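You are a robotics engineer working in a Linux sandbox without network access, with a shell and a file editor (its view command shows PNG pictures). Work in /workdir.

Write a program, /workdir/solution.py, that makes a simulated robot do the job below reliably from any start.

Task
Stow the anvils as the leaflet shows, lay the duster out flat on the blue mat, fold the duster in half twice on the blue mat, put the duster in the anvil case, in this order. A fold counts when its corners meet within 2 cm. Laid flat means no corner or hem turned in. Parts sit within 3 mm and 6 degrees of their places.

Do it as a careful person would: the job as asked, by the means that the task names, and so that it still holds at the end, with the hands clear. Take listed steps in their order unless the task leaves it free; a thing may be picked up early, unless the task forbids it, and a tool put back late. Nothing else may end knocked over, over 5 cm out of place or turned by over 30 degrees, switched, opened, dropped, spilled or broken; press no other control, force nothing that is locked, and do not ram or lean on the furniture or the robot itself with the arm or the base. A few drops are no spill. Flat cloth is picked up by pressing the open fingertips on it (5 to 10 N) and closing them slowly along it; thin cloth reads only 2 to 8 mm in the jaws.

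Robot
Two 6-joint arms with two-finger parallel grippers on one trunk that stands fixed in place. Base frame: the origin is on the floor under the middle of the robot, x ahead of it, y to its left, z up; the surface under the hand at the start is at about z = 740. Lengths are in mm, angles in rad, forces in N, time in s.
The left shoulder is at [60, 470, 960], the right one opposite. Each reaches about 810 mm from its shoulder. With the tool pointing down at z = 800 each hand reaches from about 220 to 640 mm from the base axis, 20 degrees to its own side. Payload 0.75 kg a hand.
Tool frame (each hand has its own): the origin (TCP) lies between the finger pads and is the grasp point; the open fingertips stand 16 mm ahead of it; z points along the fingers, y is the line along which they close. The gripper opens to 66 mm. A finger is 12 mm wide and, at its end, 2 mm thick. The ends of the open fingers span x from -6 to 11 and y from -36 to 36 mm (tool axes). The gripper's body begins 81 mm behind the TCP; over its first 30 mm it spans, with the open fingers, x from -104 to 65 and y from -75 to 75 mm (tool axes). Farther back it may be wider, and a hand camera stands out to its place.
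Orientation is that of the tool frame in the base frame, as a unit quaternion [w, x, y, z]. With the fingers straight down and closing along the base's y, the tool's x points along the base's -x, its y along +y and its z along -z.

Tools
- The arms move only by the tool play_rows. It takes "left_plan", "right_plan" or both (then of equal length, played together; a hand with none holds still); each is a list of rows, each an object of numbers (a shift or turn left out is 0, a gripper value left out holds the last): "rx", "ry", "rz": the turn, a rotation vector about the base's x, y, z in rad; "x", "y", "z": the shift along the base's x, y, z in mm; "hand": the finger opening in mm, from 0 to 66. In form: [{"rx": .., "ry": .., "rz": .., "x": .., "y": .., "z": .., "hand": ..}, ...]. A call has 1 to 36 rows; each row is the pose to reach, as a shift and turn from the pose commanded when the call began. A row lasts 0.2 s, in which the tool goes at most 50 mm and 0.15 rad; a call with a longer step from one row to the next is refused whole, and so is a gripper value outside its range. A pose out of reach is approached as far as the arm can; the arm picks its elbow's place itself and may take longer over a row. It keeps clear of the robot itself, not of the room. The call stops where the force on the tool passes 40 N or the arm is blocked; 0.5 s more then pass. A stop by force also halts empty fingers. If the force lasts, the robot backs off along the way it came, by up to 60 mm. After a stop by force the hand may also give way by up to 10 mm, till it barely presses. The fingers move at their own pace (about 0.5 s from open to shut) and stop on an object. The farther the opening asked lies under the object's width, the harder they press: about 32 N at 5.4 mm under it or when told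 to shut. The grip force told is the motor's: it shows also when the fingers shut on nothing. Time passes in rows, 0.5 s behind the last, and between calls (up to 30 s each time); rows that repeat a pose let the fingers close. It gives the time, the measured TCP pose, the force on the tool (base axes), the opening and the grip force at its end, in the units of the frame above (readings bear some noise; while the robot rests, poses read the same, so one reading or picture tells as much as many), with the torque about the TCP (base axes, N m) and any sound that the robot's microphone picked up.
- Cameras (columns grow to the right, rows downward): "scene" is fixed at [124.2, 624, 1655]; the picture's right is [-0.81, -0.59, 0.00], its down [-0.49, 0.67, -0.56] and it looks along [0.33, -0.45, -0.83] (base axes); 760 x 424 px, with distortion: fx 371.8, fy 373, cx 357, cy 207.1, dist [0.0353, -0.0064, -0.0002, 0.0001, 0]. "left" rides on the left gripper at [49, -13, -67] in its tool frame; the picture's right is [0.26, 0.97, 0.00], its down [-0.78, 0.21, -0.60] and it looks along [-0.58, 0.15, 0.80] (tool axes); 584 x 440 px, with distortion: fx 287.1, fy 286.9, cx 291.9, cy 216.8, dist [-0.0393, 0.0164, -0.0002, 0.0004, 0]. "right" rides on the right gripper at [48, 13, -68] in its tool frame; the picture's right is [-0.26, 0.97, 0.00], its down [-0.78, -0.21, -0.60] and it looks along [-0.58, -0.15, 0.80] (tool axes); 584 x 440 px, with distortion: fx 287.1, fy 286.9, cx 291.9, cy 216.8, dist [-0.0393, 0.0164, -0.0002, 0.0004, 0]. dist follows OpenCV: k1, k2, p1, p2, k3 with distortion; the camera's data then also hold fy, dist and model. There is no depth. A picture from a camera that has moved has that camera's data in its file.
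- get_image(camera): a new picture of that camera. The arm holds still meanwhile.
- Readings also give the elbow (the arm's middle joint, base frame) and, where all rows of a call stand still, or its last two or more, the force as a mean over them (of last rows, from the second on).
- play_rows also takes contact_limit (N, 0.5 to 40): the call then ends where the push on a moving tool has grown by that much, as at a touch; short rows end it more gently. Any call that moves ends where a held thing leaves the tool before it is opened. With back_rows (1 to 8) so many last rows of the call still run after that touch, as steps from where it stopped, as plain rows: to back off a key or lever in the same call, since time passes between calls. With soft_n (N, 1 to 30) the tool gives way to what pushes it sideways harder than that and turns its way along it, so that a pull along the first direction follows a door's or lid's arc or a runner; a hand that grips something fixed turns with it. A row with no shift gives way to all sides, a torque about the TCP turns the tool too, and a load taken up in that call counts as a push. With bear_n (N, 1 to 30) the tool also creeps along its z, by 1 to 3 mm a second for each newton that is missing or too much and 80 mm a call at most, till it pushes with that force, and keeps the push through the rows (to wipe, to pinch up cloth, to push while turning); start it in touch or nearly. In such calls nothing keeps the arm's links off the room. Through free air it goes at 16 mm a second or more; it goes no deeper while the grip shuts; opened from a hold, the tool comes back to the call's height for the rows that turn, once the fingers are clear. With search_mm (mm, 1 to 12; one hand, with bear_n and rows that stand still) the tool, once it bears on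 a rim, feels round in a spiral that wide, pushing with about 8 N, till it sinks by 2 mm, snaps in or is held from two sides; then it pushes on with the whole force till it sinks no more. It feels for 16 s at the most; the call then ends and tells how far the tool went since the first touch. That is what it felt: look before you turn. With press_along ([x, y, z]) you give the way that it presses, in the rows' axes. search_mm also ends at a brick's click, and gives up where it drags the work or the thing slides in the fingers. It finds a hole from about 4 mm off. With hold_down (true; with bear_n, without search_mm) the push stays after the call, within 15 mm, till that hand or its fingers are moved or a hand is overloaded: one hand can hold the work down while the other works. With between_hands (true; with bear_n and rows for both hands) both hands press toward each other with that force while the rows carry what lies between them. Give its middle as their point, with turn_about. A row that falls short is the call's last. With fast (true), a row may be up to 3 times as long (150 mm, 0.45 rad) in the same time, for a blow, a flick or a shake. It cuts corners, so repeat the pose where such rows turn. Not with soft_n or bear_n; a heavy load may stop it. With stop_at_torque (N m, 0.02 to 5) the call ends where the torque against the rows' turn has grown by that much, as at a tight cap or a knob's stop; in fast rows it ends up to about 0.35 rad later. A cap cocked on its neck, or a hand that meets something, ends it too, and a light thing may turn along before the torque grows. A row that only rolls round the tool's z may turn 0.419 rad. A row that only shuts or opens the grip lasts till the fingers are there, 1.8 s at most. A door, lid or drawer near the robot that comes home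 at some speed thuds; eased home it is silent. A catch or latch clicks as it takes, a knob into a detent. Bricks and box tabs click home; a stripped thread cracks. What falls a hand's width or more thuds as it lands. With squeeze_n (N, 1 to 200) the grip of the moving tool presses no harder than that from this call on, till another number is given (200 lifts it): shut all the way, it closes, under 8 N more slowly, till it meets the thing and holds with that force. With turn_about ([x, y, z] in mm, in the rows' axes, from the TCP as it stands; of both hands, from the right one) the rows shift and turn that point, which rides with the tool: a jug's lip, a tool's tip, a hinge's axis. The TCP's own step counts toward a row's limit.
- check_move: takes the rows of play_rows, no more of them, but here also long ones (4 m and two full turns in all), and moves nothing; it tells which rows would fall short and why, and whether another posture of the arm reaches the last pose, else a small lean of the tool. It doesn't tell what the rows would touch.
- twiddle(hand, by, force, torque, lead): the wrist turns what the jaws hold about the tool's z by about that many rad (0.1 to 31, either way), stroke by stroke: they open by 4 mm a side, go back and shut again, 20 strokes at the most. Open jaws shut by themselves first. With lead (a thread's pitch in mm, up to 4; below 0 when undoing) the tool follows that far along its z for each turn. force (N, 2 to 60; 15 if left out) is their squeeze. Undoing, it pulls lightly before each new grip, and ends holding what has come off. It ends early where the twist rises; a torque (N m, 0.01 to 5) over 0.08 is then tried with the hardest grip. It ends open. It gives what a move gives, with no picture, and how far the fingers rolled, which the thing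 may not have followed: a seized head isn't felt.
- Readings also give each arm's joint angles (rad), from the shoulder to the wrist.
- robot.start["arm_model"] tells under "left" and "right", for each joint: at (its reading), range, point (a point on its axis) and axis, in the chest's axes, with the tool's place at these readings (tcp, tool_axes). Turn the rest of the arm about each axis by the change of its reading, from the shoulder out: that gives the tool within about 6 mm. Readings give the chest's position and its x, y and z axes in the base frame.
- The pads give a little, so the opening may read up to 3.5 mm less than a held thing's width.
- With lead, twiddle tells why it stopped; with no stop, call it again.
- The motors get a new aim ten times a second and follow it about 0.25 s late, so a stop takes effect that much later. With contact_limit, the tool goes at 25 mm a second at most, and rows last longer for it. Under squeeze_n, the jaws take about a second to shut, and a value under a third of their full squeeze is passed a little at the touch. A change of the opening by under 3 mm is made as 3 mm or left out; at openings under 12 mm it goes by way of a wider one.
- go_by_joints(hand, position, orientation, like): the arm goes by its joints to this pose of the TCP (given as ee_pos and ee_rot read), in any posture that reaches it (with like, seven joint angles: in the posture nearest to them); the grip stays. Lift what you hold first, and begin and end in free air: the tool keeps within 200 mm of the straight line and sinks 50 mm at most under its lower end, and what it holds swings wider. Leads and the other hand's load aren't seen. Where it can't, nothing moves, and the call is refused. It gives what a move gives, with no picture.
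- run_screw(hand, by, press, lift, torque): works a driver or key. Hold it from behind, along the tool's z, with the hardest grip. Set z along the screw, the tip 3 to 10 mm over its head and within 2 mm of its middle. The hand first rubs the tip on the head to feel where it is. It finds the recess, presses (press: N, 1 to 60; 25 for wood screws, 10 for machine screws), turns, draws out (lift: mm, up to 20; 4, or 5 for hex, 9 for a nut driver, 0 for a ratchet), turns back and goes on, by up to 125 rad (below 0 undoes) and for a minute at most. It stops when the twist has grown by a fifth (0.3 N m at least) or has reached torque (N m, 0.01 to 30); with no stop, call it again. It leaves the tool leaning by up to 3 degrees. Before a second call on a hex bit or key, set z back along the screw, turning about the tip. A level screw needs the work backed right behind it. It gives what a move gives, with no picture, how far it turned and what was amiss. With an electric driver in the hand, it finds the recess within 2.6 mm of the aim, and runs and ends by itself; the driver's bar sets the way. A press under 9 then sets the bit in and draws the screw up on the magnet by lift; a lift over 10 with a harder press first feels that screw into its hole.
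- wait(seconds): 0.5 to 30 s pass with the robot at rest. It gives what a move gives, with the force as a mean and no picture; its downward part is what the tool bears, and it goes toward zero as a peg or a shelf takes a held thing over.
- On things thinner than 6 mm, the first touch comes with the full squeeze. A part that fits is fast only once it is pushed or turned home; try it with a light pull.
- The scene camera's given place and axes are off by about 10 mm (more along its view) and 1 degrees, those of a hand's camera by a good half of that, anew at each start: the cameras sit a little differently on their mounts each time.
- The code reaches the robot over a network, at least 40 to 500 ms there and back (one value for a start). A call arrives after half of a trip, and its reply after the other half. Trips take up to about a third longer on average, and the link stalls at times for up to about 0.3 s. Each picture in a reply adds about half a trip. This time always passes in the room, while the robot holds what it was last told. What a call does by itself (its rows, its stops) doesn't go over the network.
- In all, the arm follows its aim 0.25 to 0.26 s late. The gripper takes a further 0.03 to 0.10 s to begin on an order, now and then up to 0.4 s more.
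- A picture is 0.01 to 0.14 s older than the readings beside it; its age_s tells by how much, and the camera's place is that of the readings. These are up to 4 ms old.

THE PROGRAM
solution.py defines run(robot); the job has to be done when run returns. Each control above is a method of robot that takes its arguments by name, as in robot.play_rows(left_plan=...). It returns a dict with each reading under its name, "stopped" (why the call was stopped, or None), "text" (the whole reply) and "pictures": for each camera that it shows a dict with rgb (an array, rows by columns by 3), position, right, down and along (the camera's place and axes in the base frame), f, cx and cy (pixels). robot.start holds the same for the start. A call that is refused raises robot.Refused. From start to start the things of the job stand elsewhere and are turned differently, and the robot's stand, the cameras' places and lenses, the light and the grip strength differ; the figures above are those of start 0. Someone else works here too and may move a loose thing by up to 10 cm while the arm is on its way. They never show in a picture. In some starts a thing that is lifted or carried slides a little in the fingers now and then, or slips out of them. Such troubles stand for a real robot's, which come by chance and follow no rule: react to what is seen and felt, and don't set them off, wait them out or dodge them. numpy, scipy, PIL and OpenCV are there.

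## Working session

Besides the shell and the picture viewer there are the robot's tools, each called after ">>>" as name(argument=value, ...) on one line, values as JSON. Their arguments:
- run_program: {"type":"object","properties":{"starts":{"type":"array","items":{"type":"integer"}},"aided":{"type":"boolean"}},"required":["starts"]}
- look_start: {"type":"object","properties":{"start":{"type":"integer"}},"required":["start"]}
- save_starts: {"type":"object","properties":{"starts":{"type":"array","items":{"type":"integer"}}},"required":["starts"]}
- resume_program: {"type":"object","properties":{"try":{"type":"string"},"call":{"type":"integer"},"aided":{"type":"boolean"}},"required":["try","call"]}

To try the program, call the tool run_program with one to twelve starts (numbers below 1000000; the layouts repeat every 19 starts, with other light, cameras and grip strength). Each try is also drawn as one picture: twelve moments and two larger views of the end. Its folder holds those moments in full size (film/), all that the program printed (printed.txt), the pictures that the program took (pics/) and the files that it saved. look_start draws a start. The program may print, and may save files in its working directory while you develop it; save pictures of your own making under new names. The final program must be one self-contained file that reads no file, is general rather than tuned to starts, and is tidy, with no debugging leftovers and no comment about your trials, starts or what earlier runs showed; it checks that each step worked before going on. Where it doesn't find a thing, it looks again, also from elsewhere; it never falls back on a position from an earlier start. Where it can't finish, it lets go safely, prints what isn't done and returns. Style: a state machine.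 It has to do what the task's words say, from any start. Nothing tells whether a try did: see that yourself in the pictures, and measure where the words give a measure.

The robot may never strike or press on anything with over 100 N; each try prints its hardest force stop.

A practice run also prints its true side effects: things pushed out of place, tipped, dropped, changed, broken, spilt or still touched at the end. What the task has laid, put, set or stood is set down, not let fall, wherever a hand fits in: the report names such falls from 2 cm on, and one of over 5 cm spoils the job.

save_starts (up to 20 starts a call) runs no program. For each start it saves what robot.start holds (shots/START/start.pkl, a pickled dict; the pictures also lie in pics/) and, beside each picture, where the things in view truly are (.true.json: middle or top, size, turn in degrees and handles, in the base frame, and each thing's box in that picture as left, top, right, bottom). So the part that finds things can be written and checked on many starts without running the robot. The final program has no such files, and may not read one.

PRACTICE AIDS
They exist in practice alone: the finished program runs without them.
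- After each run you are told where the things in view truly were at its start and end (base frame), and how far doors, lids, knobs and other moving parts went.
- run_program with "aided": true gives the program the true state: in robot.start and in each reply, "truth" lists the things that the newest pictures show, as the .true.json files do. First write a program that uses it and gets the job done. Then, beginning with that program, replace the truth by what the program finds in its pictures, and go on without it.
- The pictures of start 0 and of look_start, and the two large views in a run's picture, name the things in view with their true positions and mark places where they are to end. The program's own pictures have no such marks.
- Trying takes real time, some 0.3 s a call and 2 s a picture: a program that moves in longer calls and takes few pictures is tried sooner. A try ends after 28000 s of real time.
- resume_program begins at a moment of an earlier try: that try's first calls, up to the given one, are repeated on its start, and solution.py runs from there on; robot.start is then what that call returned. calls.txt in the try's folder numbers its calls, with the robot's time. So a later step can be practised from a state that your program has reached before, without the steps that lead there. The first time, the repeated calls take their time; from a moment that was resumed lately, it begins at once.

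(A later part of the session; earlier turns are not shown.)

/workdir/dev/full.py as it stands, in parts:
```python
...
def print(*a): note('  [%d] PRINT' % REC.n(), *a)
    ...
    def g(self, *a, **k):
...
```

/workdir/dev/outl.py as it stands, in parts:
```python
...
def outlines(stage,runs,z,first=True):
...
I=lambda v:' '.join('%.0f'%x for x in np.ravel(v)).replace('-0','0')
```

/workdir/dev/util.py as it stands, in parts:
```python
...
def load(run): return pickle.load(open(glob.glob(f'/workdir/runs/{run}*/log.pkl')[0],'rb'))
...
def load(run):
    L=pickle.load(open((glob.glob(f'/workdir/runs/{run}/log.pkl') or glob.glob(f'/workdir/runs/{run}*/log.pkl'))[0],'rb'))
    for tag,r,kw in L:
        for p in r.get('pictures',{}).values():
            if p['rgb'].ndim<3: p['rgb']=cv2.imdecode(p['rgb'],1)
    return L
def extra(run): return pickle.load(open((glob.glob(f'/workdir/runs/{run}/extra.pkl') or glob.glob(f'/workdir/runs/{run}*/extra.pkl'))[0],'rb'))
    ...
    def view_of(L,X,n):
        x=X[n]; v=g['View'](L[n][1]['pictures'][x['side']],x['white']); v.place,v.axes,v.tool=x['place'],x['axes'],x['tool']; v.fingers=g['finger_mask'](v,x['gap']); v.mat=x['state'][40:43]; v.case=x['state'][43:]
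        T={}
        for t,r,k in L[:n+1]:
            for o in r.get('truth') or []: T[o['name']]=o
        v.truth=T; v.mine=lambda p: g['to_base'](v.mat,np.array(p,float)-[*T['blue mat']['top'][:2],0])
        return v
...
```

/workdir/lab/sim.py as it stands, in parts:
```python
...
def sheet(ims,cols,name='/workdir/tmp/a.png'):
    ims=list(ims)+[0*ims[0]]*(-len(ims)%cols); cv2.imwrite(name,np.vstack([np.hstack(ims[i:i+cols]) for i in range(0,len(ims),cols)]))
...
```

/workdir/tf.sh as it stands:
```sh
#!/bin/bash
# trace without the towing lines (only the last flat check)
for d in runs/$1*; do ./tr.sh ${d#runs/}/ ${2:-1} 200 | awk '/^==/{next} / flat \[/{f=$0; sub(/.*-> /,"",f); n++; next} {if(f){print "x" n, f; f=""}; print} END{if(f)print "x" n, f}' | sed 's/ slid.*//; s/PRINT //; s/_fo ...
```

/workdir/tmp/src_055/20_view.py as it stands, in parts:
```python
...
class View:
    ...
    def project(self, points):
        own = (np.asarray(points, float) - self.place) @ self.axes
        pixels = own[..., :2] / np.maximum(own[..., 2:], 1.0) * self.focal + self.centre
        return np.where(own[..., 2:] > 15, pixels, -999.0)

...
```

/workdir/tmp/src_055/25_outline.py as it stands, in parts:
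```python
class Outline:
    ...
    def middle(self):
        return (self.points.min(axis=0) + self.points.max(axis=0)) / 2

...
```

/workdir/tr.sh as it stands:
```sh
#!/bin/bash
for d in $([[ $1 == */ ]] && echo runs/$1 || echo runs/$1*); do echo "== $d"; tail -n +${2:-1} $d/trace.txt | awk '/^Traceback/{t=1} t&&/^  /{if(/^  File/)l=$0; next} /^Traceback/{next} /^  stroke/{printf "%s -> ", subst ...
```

>>> run_program(starts=[3,22,41,10,29,16,35,7,13,12,18,0], aided=true)

```text
start 3: the program ran to its end; ended at 266 s after 141 calls; force stops 0; side effects: none; picture: runs/055_start3/film.png
truly, at the start (base frame, mm): flat anvil middle [303.0, 350.0, 760.0], turned -96.0 degrees; vee anvil middle [337.0, 555.0, 763.0], turned -157.0 degrees; ball anvil middle [510.0, 568.0, 765.0], turned 74.0 degrees; spot anvil middle [321.0, 433.0, 767.0], turned -15.0 degrees; duster middle [546.0, -207.0, 741.0], its own corners [[472.0, -396.0, 723.0], [729.0, -286.0, 742.0], [618.0, -25.0, 743.0], [361.0, -139.0, 741.0]], 100% lying open; blue mat top [485.0, 75.0, 742.0], turned -90.0 degrees; anvil case top [488.0, 395.0, 748.0], turned -90.0 degrees; anvil case middle [525.0, 395.0, 760.0], turned -90.0 degrees
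truly, at the end (base frame, mm): flat anvil middle [303.0, 350.0, 760.0], turned -96.0 degrees; vee anvil middle [337.0, 555.0, 763.0], turned -157.0 degrees; ball anvil middle [510.0, 568.0, 765.0], turned 74.0 degrees; spot anvil middle [321.0, 433.0, 767.0], turned -15.0 degrees; duster middle [486.0, 387.0, 754.0], its own corners [[566.0, 314.0, 756.0], [541.0, 326.0, 751.0], [543.0, 317.0, 749.0], [545.0, 327.0, 757.0]], 28% lying open; blue mat top [485.0, 75.0, 742.0], turned -90.0 degrees; anvil case top [488.0, 395.0, 748.0], turned -90.0 degrees; anvil case middle [525.0, 395.0, 760.0], turned -90.0 degrees

start 22: the program ran to its end; ended at 245 s after 134 calls; force stops 0; side effects: none; picture: runs/055_start22/film.png
truly, at the start (base frame, mm): flat anvil middle [303.0, 350.0, 760.0], turned -96.0 degrees; vee anvil middle [337.0, 555.0, 763.0], turned -157.0 degrees; ball anvil middle [510.0, 568.0, 765.0], turned 74.0 degrees; spot anvil middle [321.0, 433.0, 767.0], turned -15.0 degrees; duster middle [546.0, -207.0, 741.0], its own corners [[472.0, -396.0, 723.0], [729.0, -286.0, 742.0], [618.0, -25.0, 743.0], [361.0, -139.0, 741.0]], 100% lying open; blue mat top [485.0, 75.0, 742.0], turned -90.0 degrees; anvil case top [488.0, 395.0, 748.0], turned -90.0 degrees; anvil case middle [525.0, 395.0, 760.0], turned -90.0 degrees
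truly, at the end (base frame, mm): flat anvil middle [303.0, 350.0, 760.0], turned -96.0 degrees; vee anvil middle [337.0, 555.0, 763.0], turned -157.0 degrees; ball anvil middle [510.0, 568.0, 765.0], turned 74.0 degrees; spot anvil middle [321.0, 433.0, 767.0], turned -15.0 degrees; duster middle [492.0, 397.0, 755.0], its own corners [[568.0, 335.0, 760.0], [560.0, 339.0, 751.0], [556.0, 327.0, 749.0], [550.0, 343.0, 768.0]], 26% lying open; blue mat top [485.0, 75.0, 742.0], turned -90.0 degrees; anvil case top [488.0, 395.0, 748.0], turned -90.0 degrees; anvil case middle [525.0, 395.0, 760.0], turned -90.0 degrees

start 41: the program ran to its end; ended at 258 s after 138 calls; force stops 0; side effects: none; picture: runs/055_start41/film.png
truly, at the start (base frame, mm): flat anvil middle [303.0, 350.0, 760.0], turned -96.0 degrees; vee anvil middle [337.0, 555.0, 763.0], turned -157.0 degrees; ball anvil middle [510.0, 568.0, 765.0], turned 74.0 degrees; spot anvil middle [321.0, 433.0, 767.0], turned -15.0 degrees; duster middle [546.0, -207.0, 741.0], its own corners [[472.0, -396.0, 723.0], [729.0, -286.0, 742.0], [618.0, -25.0, 743.0], [361.0, -139.0, 741.0]], 100% lying open; blue mat top [485.0, 75.0, 742.0], turned -90.0 degrees; anvil case top [488.0, 395.0, 748.0], turned -90.0 degrees; anvil case middle [525.0, 395.0, 760.0], turned -90.0 degrees
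truly, at the end (base frame, mm): flat anvil middle [303.0, 350.0, 760.0], turned -96.0 degrees; vee anvil middle [337.0, 555.0, 763.0], turned -157.0 degrees; ball anvil middle [510.0, 568.0, 765.0], turned 74.0 degrees; spot anvil middle [321.0, 433.0, 767.0], turned -15.0 degrees; duster middle [479.0, 391.0, 754.0], its own corners [[558.0, 318.0, 750.0], [531.0, 326.0, 752.0], [533.0, 322.0, 750.0], [521.0, 326.0, 768.0]], 27% lying open; blue mat top [485.0, 75.0, 742.0], turned -90.0 degrees; anvil case top [488.0, 395.0, 748.0], turned -90.0 degrees; anvil case middle [525.0, 395.0, 760.0], turned -90.0 degrees

start 10: the program ran to its end; ended at 265 s after 138 calls; force stops 0; side effects: none; picture: runs/055_start10/film.png
truly, at the start (base frame, mm): flat anvil middle [314.0, 291.0, 760.0], turned 90.0 degrees; vee anvil middle [487.0, 513.0, 763.0], turned -97.0 degrees; ball anvil middle [331.0, 349.0, 765.0], turned -163.0 degrees; spot anvil middle [402.0, 444.0, 767.0], turned 95.0 degrees; duster middle [520.0, -275.0, 741.0], its own corners [[395.0, -440.0, 741.0], [674.0, -402.0, 742.0], [641.0, -121.0, 743.0], [362.0, -158.0, 743.0]], 100% lying open; blue mat top [485.0, -25.0, 742.0], turned -90.0 degrees; anvil case top [488.0, 295.0, 748.0], turned -90.0 degrees; anvil case middle [525.0, 295.0, 760.0], turned -90.0 degrees
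truly, at the end (base frame, mm): flat anvil middle [314.0, 291.0, 760.0], turned 90.0 degrees; vee anvil middle [487.0, 513.0, 763.0], turned -97.0 degrees; ball anvil middle [331.0, 349.0, 765.0], turned -163.0 degrees; spot anvil middle [402.0, 444.0, 767.0], turned 95.0 degrees; duster middle [469.0, 286.0, 755.0], its own corners [[530.0, 200.0, 761.0], [508.0, 209.0, 751.0], [514.0, 214.0, 750.0], [494.0, 210.0, 767.0]], 28% lying open; blue mat top [485.0, -25.0, 742.0], turned -90.0 degrees; anvil case top [488.0, 295.0, 748.0], turned -90.0 degrees; anvil case middle [525.0, 295.0, 760.0], turned -90.0 degrees

start 29: the program ran to its end; ended at 244 s after 131 calls; force stops 0; side effects: none; picture: runs/055_start29/film.png
truly, at the start (base frame, mm): flat anvil middle [314.0, 291.0, 760.0], turned 90.0 degrees; vee anvil middle [487.0, 513.0, 763.0], turned -97.0 degrees; ball anvil middle [331.0, 349.0, 765.0], turned -163.0 degrees; spot anvil middle [402.0, 443.0, 767.0], turned 95.0 degrees; duster middle [520.0, -276.0, 741.0], its own corners [[395.0, -440.0, 741.0], [674.0, -403.0, 742.0], [641.0, -121.0, 743.0], [362.0, -158.0, 743.0]], 100% lying open; blue mat top [485.0, -25.0, 742.0], turned -90.0 degrees; anvil case top [488.0, 295.0, 748.0], turned -90.0 degrees; anvil case middle [525.0, 295.0, 760.0], turned -90.0 degrees
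truly, at the end (base frame, mm): flat anvil middle [314.0, 291.0, 760.0], turned 90.0 degrees; vee anvil middle [487.0, 513.0, 763.0], turned -97.0 degrees; ball anvil middle [331.0, 349.0, 765.0], turned -163.0 degrees; spot anvil middle [402.0, 443.0, 767.0], turned 95.0 degrees; duster middle [469.0, 307.0, 756.0], its own corners [[523.0, 212.0, 749.0], [500.0, 221.0, 750.0], [520.0, 252.0, 749.0], [500.0, 233.0, 764.0]], 27% lying open; blue mat top [485.0, -25.0, 742.0], turned -90.0 degrees; anvil case top [488.0, 295.0, 748.0], turned -90.0 degrees; anvil case middle [525.0, 295.0, 760.0], turned -90.0 degrees

start 16: the program ran to its end; ended at 276 s after 156 calls; force stops 0; side effects: none; picture: runs/055_start16/film.png
truly, at the start (base frame, mm): flat anvil middle [348.0, 309.0, 760.0], turned -92.0 degrees; vee anvil middle [470.0, 465.0, 763.0], turned -107.0 degrees; ball anvil middle [310.0, 400.0, 765.0], turned -49.0 degrees; spot anvil middle [354.0, 219.0, 767.0], turned -111.0 degrees; duster middle [484.0, -308.0, 741.0], its own corners [[316.0, -428.0, 741.0], [594.0, -475.0, 741.0], [645.0, -196.0, 743.0], [368.0, -149.0, 743.0]], 100% lying open; blue mat top [485.0, -25.0, 742.0], turned -90.0 degrees; anvil case top [488.0, 295.0, 748.0], turned -90.0 degrees; anvil case middle [525.0, 295.0, 760.0], turned -90.0 degrees
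truly, at the end (base frame, mm): vee anvil middle [470.0, 465.0, 763.0], turned -107.0 degrees; duster middle [475.0, 290.0, 755.0], its own corners [[533.0, 203.0, 759.0], [520.0, 219.0, 751.0], [517.0, 209.0, 749.0], [519.0, 219.0, 769.0]], 27% lying open; blue mat top [485.0, -25.0, 742.0], turned -90.0 degrees; anvil case top [488.0, 295.0, 748.0], turned -90.0 degrees; anvil case middle [525.0, 295.0, 760.0], turned -90.0 degrees

start 35: the program ran to its end; ended at 197 s after 91 calls; force stops 0; side effects: none; picture: runs/055_start35/film.png
truly, at the start (base frame, mm): flat anvil middle [348.0, 309.0, 760.0], turned -92.0 degrees; vee anvil middle [470.0, 465.0, 763.0], turned -107.0 degrees; ball anvil middle [310.0, 400.0, 765.0], turned -49.0 degrees; spot anvil middle [354.0, 219.0, 767.0], turned -111.0 degrees; duster middle [484.0, -308.0, 741.0], its own corners [[316.0, -428.0, 741.0], [594.0, -475.0, 741.0], [645.0, -196.0, 743.0], [368.0, -149.0, 743.0]], 100% lying open; blue mat top [485.0, -25.0, 742.0], turned -90.0 degrees; anvil case top [488.0, 295.0, 748.0], turned -90.0 degrees; anvil case middle [525.0, 295.0, 760.0], turned -90.0 degrees
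truly, at the end (base frame, mm): flat anvil middle [348.0, 309.0, 760.0], turned -92.0 degrees; vee anvil middle [470.0, 465.0, 763.0], turned -107.0 degrees; ball anvil middle [310.0, 400.0, 765.0], turned -49.0 degrees; spot anvil middle [354.0, 219.0, 767.0], turned -111.0 degrees; duster middle [414.0, -37.0, 743.0], its own corners [[271.0, -184.0, 742.0], [552.0, -181.0, 744.0], [551.0, 102.0, 743.0], [271.0, 99.0, 742.0]], 100% lying open; blue mat top [485.0, -25.0, 742.0], turned -90.0 degrees; anvil case top [488.0, 295.0, 748.0], turned -90.0 degrees; anvil case middle [525.0, 295.0, 760.0], turned -90.0 degrees

start 7: the program ran to its end; ended at 204 s after 91 calls; force stops 0; side effects: none; picture: runs/055_start7/film.png
truly, at the start (base frame, mm): flat anvil middle [291.0, 264.0, 760.0], turned -109.0 degrees; vee anvil middle [445.0, 455.0, 763.0], turned -130.0 degrees; ball anvil middle [340.0, 328.0, 765.0], turned 49.0 degrees; spot anvil middle [307.0, 194.0, 767.0], turned -101.0 degrees; duster middle [468.0, -336.0, 740.0], its own corners [[348.0, -487.0, 708.0], [625.0, -459.0, 742.0], [584.0, -179.0, 743.0], [306.0, -224.0, 743.0]], 100% lying open; blue mat top [485.0, -25.0, 742.0], turned -90.0 degrees; anvil case top [488.0, 295.0, 748.0], turned -90.0 degrees; anvil case middle [525.0, 295.0, 760.0], turned -90.0 degrees; red terminal nut middle [620.0, 645.0, 751.0], turned 90.0 degrees; brass test panel middle [697.0, 630.0, 810.0], turned -90.0 degrees; end cap middle [560.0, 680.0, 749.0], turned 90.0 degrees
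truly, at the end (base frame, mm): vee anvil middle [445.0, 455.0, 763.0], turned -130.0 degrees; spot anvil middle [307.0, 194.0, 767.0], turned -101.0 degrees; duster middle [416.0, -41.0, 743.0], its own corners [[274.0, -190.0, 743.0], [555.0, -183.0, 744.0], [551.0, 100.0, 743.0], [271.0, 93.0, 742.0]], 100% lying open; blue mat top [485.0, -25.0, 742.0], turned -90.0 degrees; anvil case top [488.0, 295.0, 748.0], turned -90.0 degrees; anvil case middle [525.0, 295.0, 760.0], turned -90.0 degrees

start 13: the program ran to its end; ended at 195 s after 84 calls; force stops 0; side effects: none; picture: runs/055_start13/film.png
truly, at the start (base frame, mm): flat anvil middle [312.0, 223.0, 760.0], turned -93.0 degrees; vee anvil middle [310.0, 330.0, 763.0], turned 54.0 degrees; ball anvil middle [324.0, 406.0, 765.0], turned -50.0 degrees; spot anvil middle [292.0, 152.0, 767.0], turned -79.0 degrees; duster middle [540.0, -427.0, 734.0], its own corners [[354.0, -520.0, 733.0], [618.0, -519.0, 637.0], [718.0, -351.0, 741.0], [452.0, -257.0, 745.0]], 88% lying open; blue mat top [485.0, -75.0, 742.0], turned -90.0 degrees; anvil case top [488.0, 245.0, 748.0], turned -90.0 degrees; anvil case middle [525.0, 245.0, 760.0], turned -90.0 degrees
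truly, at the end (base frame, mm): flat anvil middle [312.0, 223.0, 760.0], turned -93.0 degrees; vee anvil middle [310.0, 330.0, 763.0], turned 54.0 degrees; ball anvil middle [324.0, 406.0, 765.0], turned -50.0 degrees; spot anvil middle [292.0, 152.0, 767.0], turned -79.0 degrees; duster middle [446.0, -79.0, 743.0], its own corners [[300.0, -226.0, 743.0], [582.0, -223.0, 744.0], [585.0, 59.0, 743.0], [307.0, 56.0, 743.0]], 100% lying open; blue mat top [485.0, -75.0, 742.0], turned -90.0 degrees; anvil case top [488.0, 245.0, 748.0], turned -90.0 degrees; anvil case middle [525.0, 245.0, 760.0], turned -90.0 degrees

start 12: the program ran to its end; ended at 303 s after 145 calls; force stops 0; side effects: none; picture: runs/055_start12/film.png
truly, at the start (base frame, mm): flat anvil middle [311.0, 203.0, 760.0], turned -113.0 degrees; vee anvil middle [361.0, 377.0, 763.0], turned -47.0 degrees; ball anvil middle [484.0, 415.0, 765.0], turned 87.0 degrees; spot anvil middle [315.0, 99.0, 767.0], turned -71.0 degrees; duster middle [481.0, -409.0, 741.0], its own corners [[334.0, -554.0, 741.0], [616.0, -556.0, 742.0], [623.0, -273.0, 743.0], [341.0, -270.0, 743.0]], 100% lying open; blue mat top [485.0, -125.0, 742.0], turned -90.0 degrees; anvil case top [488.0, 195.0, 748.0], turned -90.0 degrees; anvil case middle [525.0, 195.0, 760.0], turned -90.0 degrees
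truly, at the end (base frame, mm): flat anvil middle [311.0, 203.0, 760.0], turned -113.0 degrees; vee anvil middle [361.0, 377.0, 763.0], turned -47.0 degrees; ball anvil middle [484.0, 415.0, 765.0], turned 87.0 degrees; spot anvil middle [315.0, 99.0, 767.0], turned -71.0 degrees; duster middle [466.0, 191.0, 755.0], its own corners [[524.0, 103.0, 749.0], [496.0, 106.0, 752.0], [495.0, 108.0, 749.0], [505.0, 116.0, 768.0]], 27% lying open; blue mat top [485.0, -125.0, 742.0], turned -90.0 degrees; anvil case top [488.0, 195.0, 748.0], turned -90.0 degrees; anvil case middle [525.0, 195.0, 760.0], turned -90.0 degrees

start 18: the program ran to its end; ended at 349 s after 191 calls; force stops 0; side effects: none; picture: runs/055_start18/film.png
truly, at the start (base frame, mm): flat anvil middle [304.0, 293.0, 760.0], turned -167.0 degrees; vee anvil middle [318.0, 435.0, 763.0], turned -145.0 degrees; ball anvil middle [399.0, 440.0, 765.0], turned 133.0 degrees; spot anvil middle [320.0, 232.0, 767.0], turned -116.0 degrees; duster middle [464.0, -344.0, 739.0], its own corners [[270.0, -417.0, 741.0], [524.0, -475.0, 670.0], [649.0, -280.0, 741.0], [393.0, -161.0, 743.0]], 100% lying open; blue mat top [485.0, -25.0, 742.0], turned -90.0 degrees; anvil case top [488.0, 295.0, 748.0], turned -90.0 degrees; anvil case middle [525.0, 295.0, 760.0], turned -90.0 degrees
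truly, at the end (base frame, mm): flat anvil middle [304.0, 293.0, 760.0], turned -167.0 degrees; vee anvil middle [318.0, 435.0, 763.0], turned -145.0 degrees; ball anvil middle [399.0, 440.0, 765.0], turned 133.0 degrees; spot anvil middle [320.0, 232.0, 767.0], turned -116.0 degrees; duster middle [474.0, 285.0, 753.0], its own corners [[544.0, 212.0, 751.0], [521.0, 205.0, 751.0], [517.0, 207.0, 749.0], [528.0, 221.0, 767.0]], 28% lying open; blue mat top [485.0, -25.0, 742.0], turned -90.0 degrees; anvil case top [488.0, 295.0, 748.0], turned -90.0 degrees; anvil case middle [525.0, 295.0, 760.0], turned -90.0 degrees

start 0: the program ran to its end; ended at 320 s after 172 calls; force stops 0; side effects: none; picture: runs/055_start0/film.png
truly, at the start (base frame, mm): flat anvil middle [343.0, 333.0, 760.0], turned -102.0 degrees; vee anvil middle [315.0, 492.0, 763.0], turned 25.0 degrees; ball anvil middle [454.0, 553.0, 765.0], turned -93.0 degrees; spot anvil middle [284.0, 243.0, 767.0], turned -85.0 degrees; duster middle [484.0, -240.0, 741.0], its own corners [[300.0, -336.0, 741.0], [569.0, -420.0, 742.0], [658.0, -151.0, 743.0], [390.0, -67.0, 743.0]], 100% lying open; blue mat top [485.0, 25.0, 742.0], turned -90.0 degrees; anvil case top [488.0, 345.0, 748.0], turned -90.0 degrees; anvil case middle [525.0, 345.0, 760.0], turned -90.0 degrees
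truly, at the end (base frame, mm): flat anvil middle [343.0, 333.0, 760.0], turned -102.0 degrees; vee anvil middle [315.0, 492.0, 763.0], turned 25.0 degrees; ball anvil middle [454.0, 553.0, 765.0], turned -93.0 degrees; spot anvil middle [284.0, 243.0, 767.0], turned -85.0 degrees; duster middle [491.0, 334.0, 754.0], its own corners [[572.0, 276.0, 750.0], [557.0, 286.0, 751.0], [550.0, 257.0, 751.0], [559.0, 288.0, 767.0]], 29% lying open; anvil case top [488.0, 345.0, 748.0], turned -90.0 degrees; anvil case middle [525.0, 345.0, 760.0], turned -90.0 degrees
```

```bash
cd /workdir; ./tf.sh 055 1 150; python top.py 240 0.8 6 055:second,stowed
```

```text
layout 0 w=27
x8 78 flat [397 396] 76.4 [441 67] 0 t0 
97 first 37.7 D-A [-13 -7] C-B [-10 -17] 

105 first 37.0 D-A [-6 -9] C-B [-4 2] 

112 first 36.9 D-A [1 -11] C-B [2 15] 

119 first 37.1 D-A [2 -11] C-B [3 18] 
 flip 2.3 3.1 DA-R [2 -15 18] [0 -9 -4]
 flip 2.3 3.1 DA-R [-4 -17 15] [-1 -8 -5] CB-R [30 -3] [29 -17]
145 second 19.5 [535 50] 2  [18 -14] [6 2] [4 -12] t25 MAX 27 
 pinched 7.4 max 27
 hangs 2.7 max 27
167 stowed 20.8 [499 325] 5  [13 -12] [-2 -2] [-9 -31] t34 MAX 36 
layout 10 w=30
x5 50 flat [398 397] 76.1 [439 -60] 1 t0 
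 EMPTY 63 right
75 first 38.1 D-A [-13 -10] C-B [-11 -22] 

83 first 37.4 D-A [-3 -14] C-B [-2 -5] 
 flip 3.0 4.5 DA-R [-5 -23 1] [-0 -10 -5]
 flip 3.2 4.5 DA-R [-4 -23 0] [-0 -9 -6] CB-R [27 -19] [30 -12]
110 second 19.6 [541 -49] 5  [35 -9] [13 -9] [16 -2] t24 MAX 39 
 pinched 3.2 max 42
 hangs 3.2 max 47
133 stowed 20.2 [477 287] -13  [36 -10] [14 -1] [20 4] t39 MAX 38 
layout 12 w=30
x3 31 flat [398 397] 76.4 [425 -114] -3 t0 
l [122 122] 40@63 -> [40] CLOSE {'left case': 7}
x4 41 flat [401 392] 75.9 [441 -94] -1 t2 
l [-121 123] 28@135 -> 46 smooth_duster check_flat
x6 60 flat [397 395] 76.1 [440 -91] 2 t0 
88 first 37.9 D-A [4 -10] C-B [5 -1] 
 flip 3.2 3.5 DA-R [-1 -23 24] [-1 -17 -4]
 [113] CLOSE {'left case': 5}
 flip 3.2 3.5 DA-R [-1 -23 24] [-1 -16 -3] CB-R [29 -26] [28 -22]
 [117] CLOSE {'left case': 0}
118 second 19.1 [546 -61] 1  [16 -8] [-9 -10] [-10 -6] t24 MAX 26 
 pinched 3.3 max 31
 hangs 2.8 max 29
142 stowed 19.7 [481 199] -15  [19 -13] [-9 -10] [-10 -8] t45 MAX 30 
layout 13 w=30
x8 78 flat [400 391] 76.1 [445 -82] 0 t3 
layout 16 w=27
x7 73 flat [400 394] 76.3 [454 -69] -3 t1 
91 first 37.8 D-A [-9 -3] C-B [-8 -5] 

99 first 37.8 D-A [-2 -7] C-B [-1 7] 
 flip 2.6 3.8 DA-R [-3 -22 -0] [-0 -11 -5]
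 flip 2.6 3.8 DA-R [-3 -21 0] [-0 -10 -5] CB-R [26 -11] [28 -16]
127 second 19.3 [539 -57] -1  [12 -14] [4 -1] [5 -6] t23 MAX 21 
 pinched 3.5 max 22
 hangs 3.5 max 24
150 stowed 20.7 [489 287] -14  [14 -16] [1 -0] [-2 -10] t38 MAX 23 
layout 18 w=27
x9 92 flat [396 395] 76.0 [443 -71] -2 t0 
 EMPTY 106 right left
126 first 38.4 D-A [-15 -9] C-B [-13 -33] 

136 first 37.5 D-A [-1 -13] C-B [-1 -8] 
 flip 3.4 4.0 DA-R [-6 -22 8] [0 -13 -5]
 flip 3.4 4.1 DA-R [-6 -22 7] [0 -14 -5] CB-R [27 -21] [30 -11]
163 second 18.7 [543 -45] 2  [18 -9] [8 -10] [9 1] t20 MAX 21 
 pinched 7.7 max 23
 hangs 3.1 max 22
186 stowed 20.6 [482 279] -8  [16 -9] [-7 -16] [-11 -14] t27 MAX 28 
layout 3 w=30
x5 50 flat [399 395] 76.5 [435 68] -2 t0 
68 first 38.0 D-A [-9 -7] C-B [-7 -5] 

78 first 37.7 D-A [-1 -14] C-B [0 1] 
 flip 3.4 8.4 DA-R [-3 -20 1] [-0 -9 -8]
 flip 3.4 8.4 DA-R [-5 -19 0] [-1 -8 -7] CB-R [28 -18] [28 -19]
108 second 18.4 [527 34] 1  [16 -11] [10 -6] [10 -8] t25 MAX 21 
 pinched 4.8 max 21
 hangs 4.6 max 26
130 stowed 19.7 [497 392] 5  [18 -8] [10 -4] [6 -16] t34 MAX 26 
layout 10 w=30
x5 54 flat [397 396] 76.2 [432 -63] 2 t0 
75 first 38.7 D-A [-18 -4] C-B [-14 -49] 
 flip 3.4 2.3 DA-R [2 -23 3] [0 -18 -6]
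 flip 3.6 2.3 DA-R [2 -22 2] [-1 -17 -6] CB-R [24 -32] [42 20]
102 second 19.0 [529 -52] -0  [23 -12] [-1 -17] [17 35] t25 MAX 55 
 pinched 3.9 max 56
 hangs 3.7 max 40
128 stowed 20.0 [476 309] -22  [23 -21] [0 -12] [20 19] t39 MAX 40 
layout 3 w=27
x5 52 flat [399 395] 76.5 [431 70] -2 t0 
 EMPTY 64 left right
82 first 37.7 D-A [-5 -9] C-B [-1 -2] 
 flip 3.1 2.4 DA-R [-6 -27 -2] [-2 -16 -4]
 flip 3.1 2.4 DA-R [-6 -27 -4] [-2 -16 -5] CB-R [24 -18] [27 -16]
115 second 20.0 [525 36] -1  [16 -16] [1 -4] [4 -2] t22 MAX 23 
 pinched 4.9 max 24
 hangs 2.8 max 26
138 stowed 20.7 [490 382] -0  [21 -13] [-4 -1] [-2 -10] t34 MAX 28 
layout 16 w=27
x7 75 flat [402 390] 75.4 [438 -63] -0 t7 
l [-122 123] 31@135 -> 79 smooth_duster check_flat
x8 85 flat [400 396] 76.7 [417 -41] -0 t0 
layout 3 w=30
x5 54 flat [399 396] 76.8 [437 74] -1 t0 
 EMPTY 64 left
75 first 37.7 D-A [-7 -6] C-B [-6 -6] 

84 first 37.5 D-A [-3 -10] C-B [-2 -3] 
 flip 2.7 2.7 DA-R [-0 -14 15] [-0 -10 -5]
 flip 2.7 2.7 DA-R [-2 -16 14] [0 -10 -5] CB-R [30 -21] [33 -19]
113 second 19.6 [529 35] 2  [40 -9] [14 -4] [16 -2] t20 MAX 44 
 pinched 3.1 max 46
 hangs 3.1 max 43
135 stowed 19.8 [482 389] -2  [37 -8] [10 -0] [12 -4] t36 MAX 42 
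layout 7 w=30
x7 73 flat [401 392] 76.2 [437 -67] -0 t3 
l [-121 123] 27@135 -> 80 smooth_duster check_flat
x8 85 flat [400 396] 76.7 [419 -50] -0 t0 
```

View /workdir/tmp/a.png

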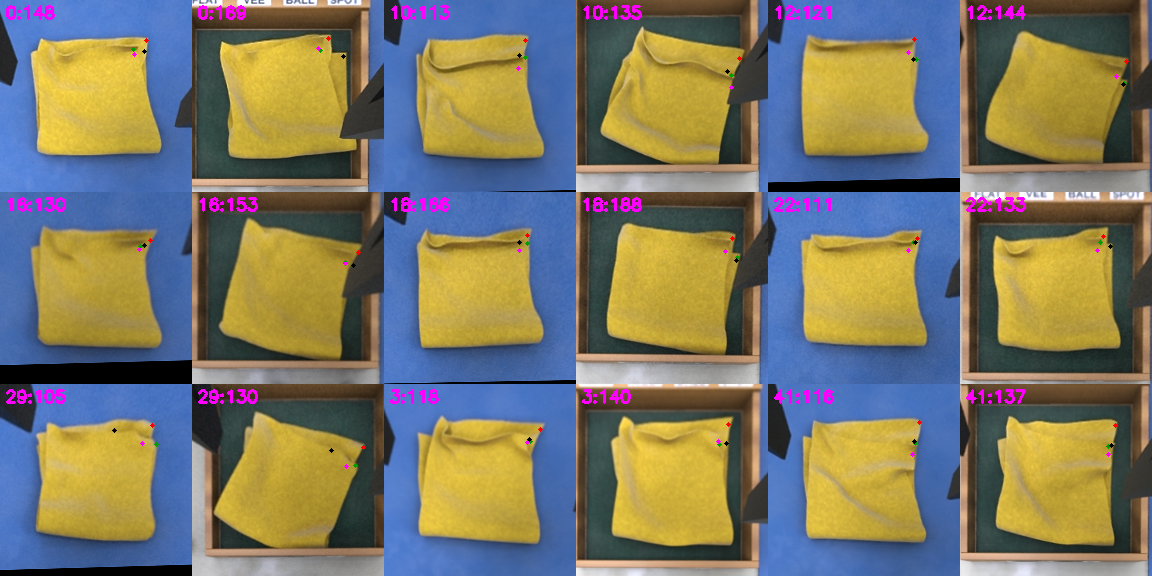

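```bash
cd /workdir && sed -i 's/s\/ slid.\*\/\/;/s\/ slid[^e].*\/\/;/' tf.sh; cat > tmp/z1.py <<'E'
import sys; sys.path.insert(0,'/workdir/dev')
from outl import *
ims=[];lab=[]
for r,ns,o,T in outlines('second',[sys.argv[1]],748):
    L=load(r); X=extra(r); v=view_of(L,X,ns[0]); p=v.project(o.middle()[None])[0]; im=L[ns[0]][1]['pictures']['left']['rgb']
    im=cv2.getRectSubPix(im,(230,230),tuple(map(float,p))); g=im[...,0].astype(float); m=np.median(g[80:150,80:150]); ims.append(np.clip((g/m-0.55)*400,0,255).astype(np.uint8)); lab.append(r[9:]); print(r,I(T[:,2]-742))
sheet(ims,'tmp/a.png',5,lab,1.2)
E
python tmp/z1.py 055; grep -h slide runs/055*/trace.txt | tr '\n' ' '
```

```text
055_start0 5 3 1 20
055_start10 7 3 2 21
055_start12 1 3 1 18
055_start16 16 3 1 20
055_start18 11 2 1 18
055_start22 15 3 1 18
055_start29 1 2 2 16
055_start3 12 3 1 13
055_start41 3 4 1 19
  slide [ 0. 18.]   slide [-0. 15.]   slide [-0. 18.]   slide [-1. 18.]   slide [-0. 12.]   slide [-1. 24.]   slide [ 6. -0.]   slide [4. 0.] 
```

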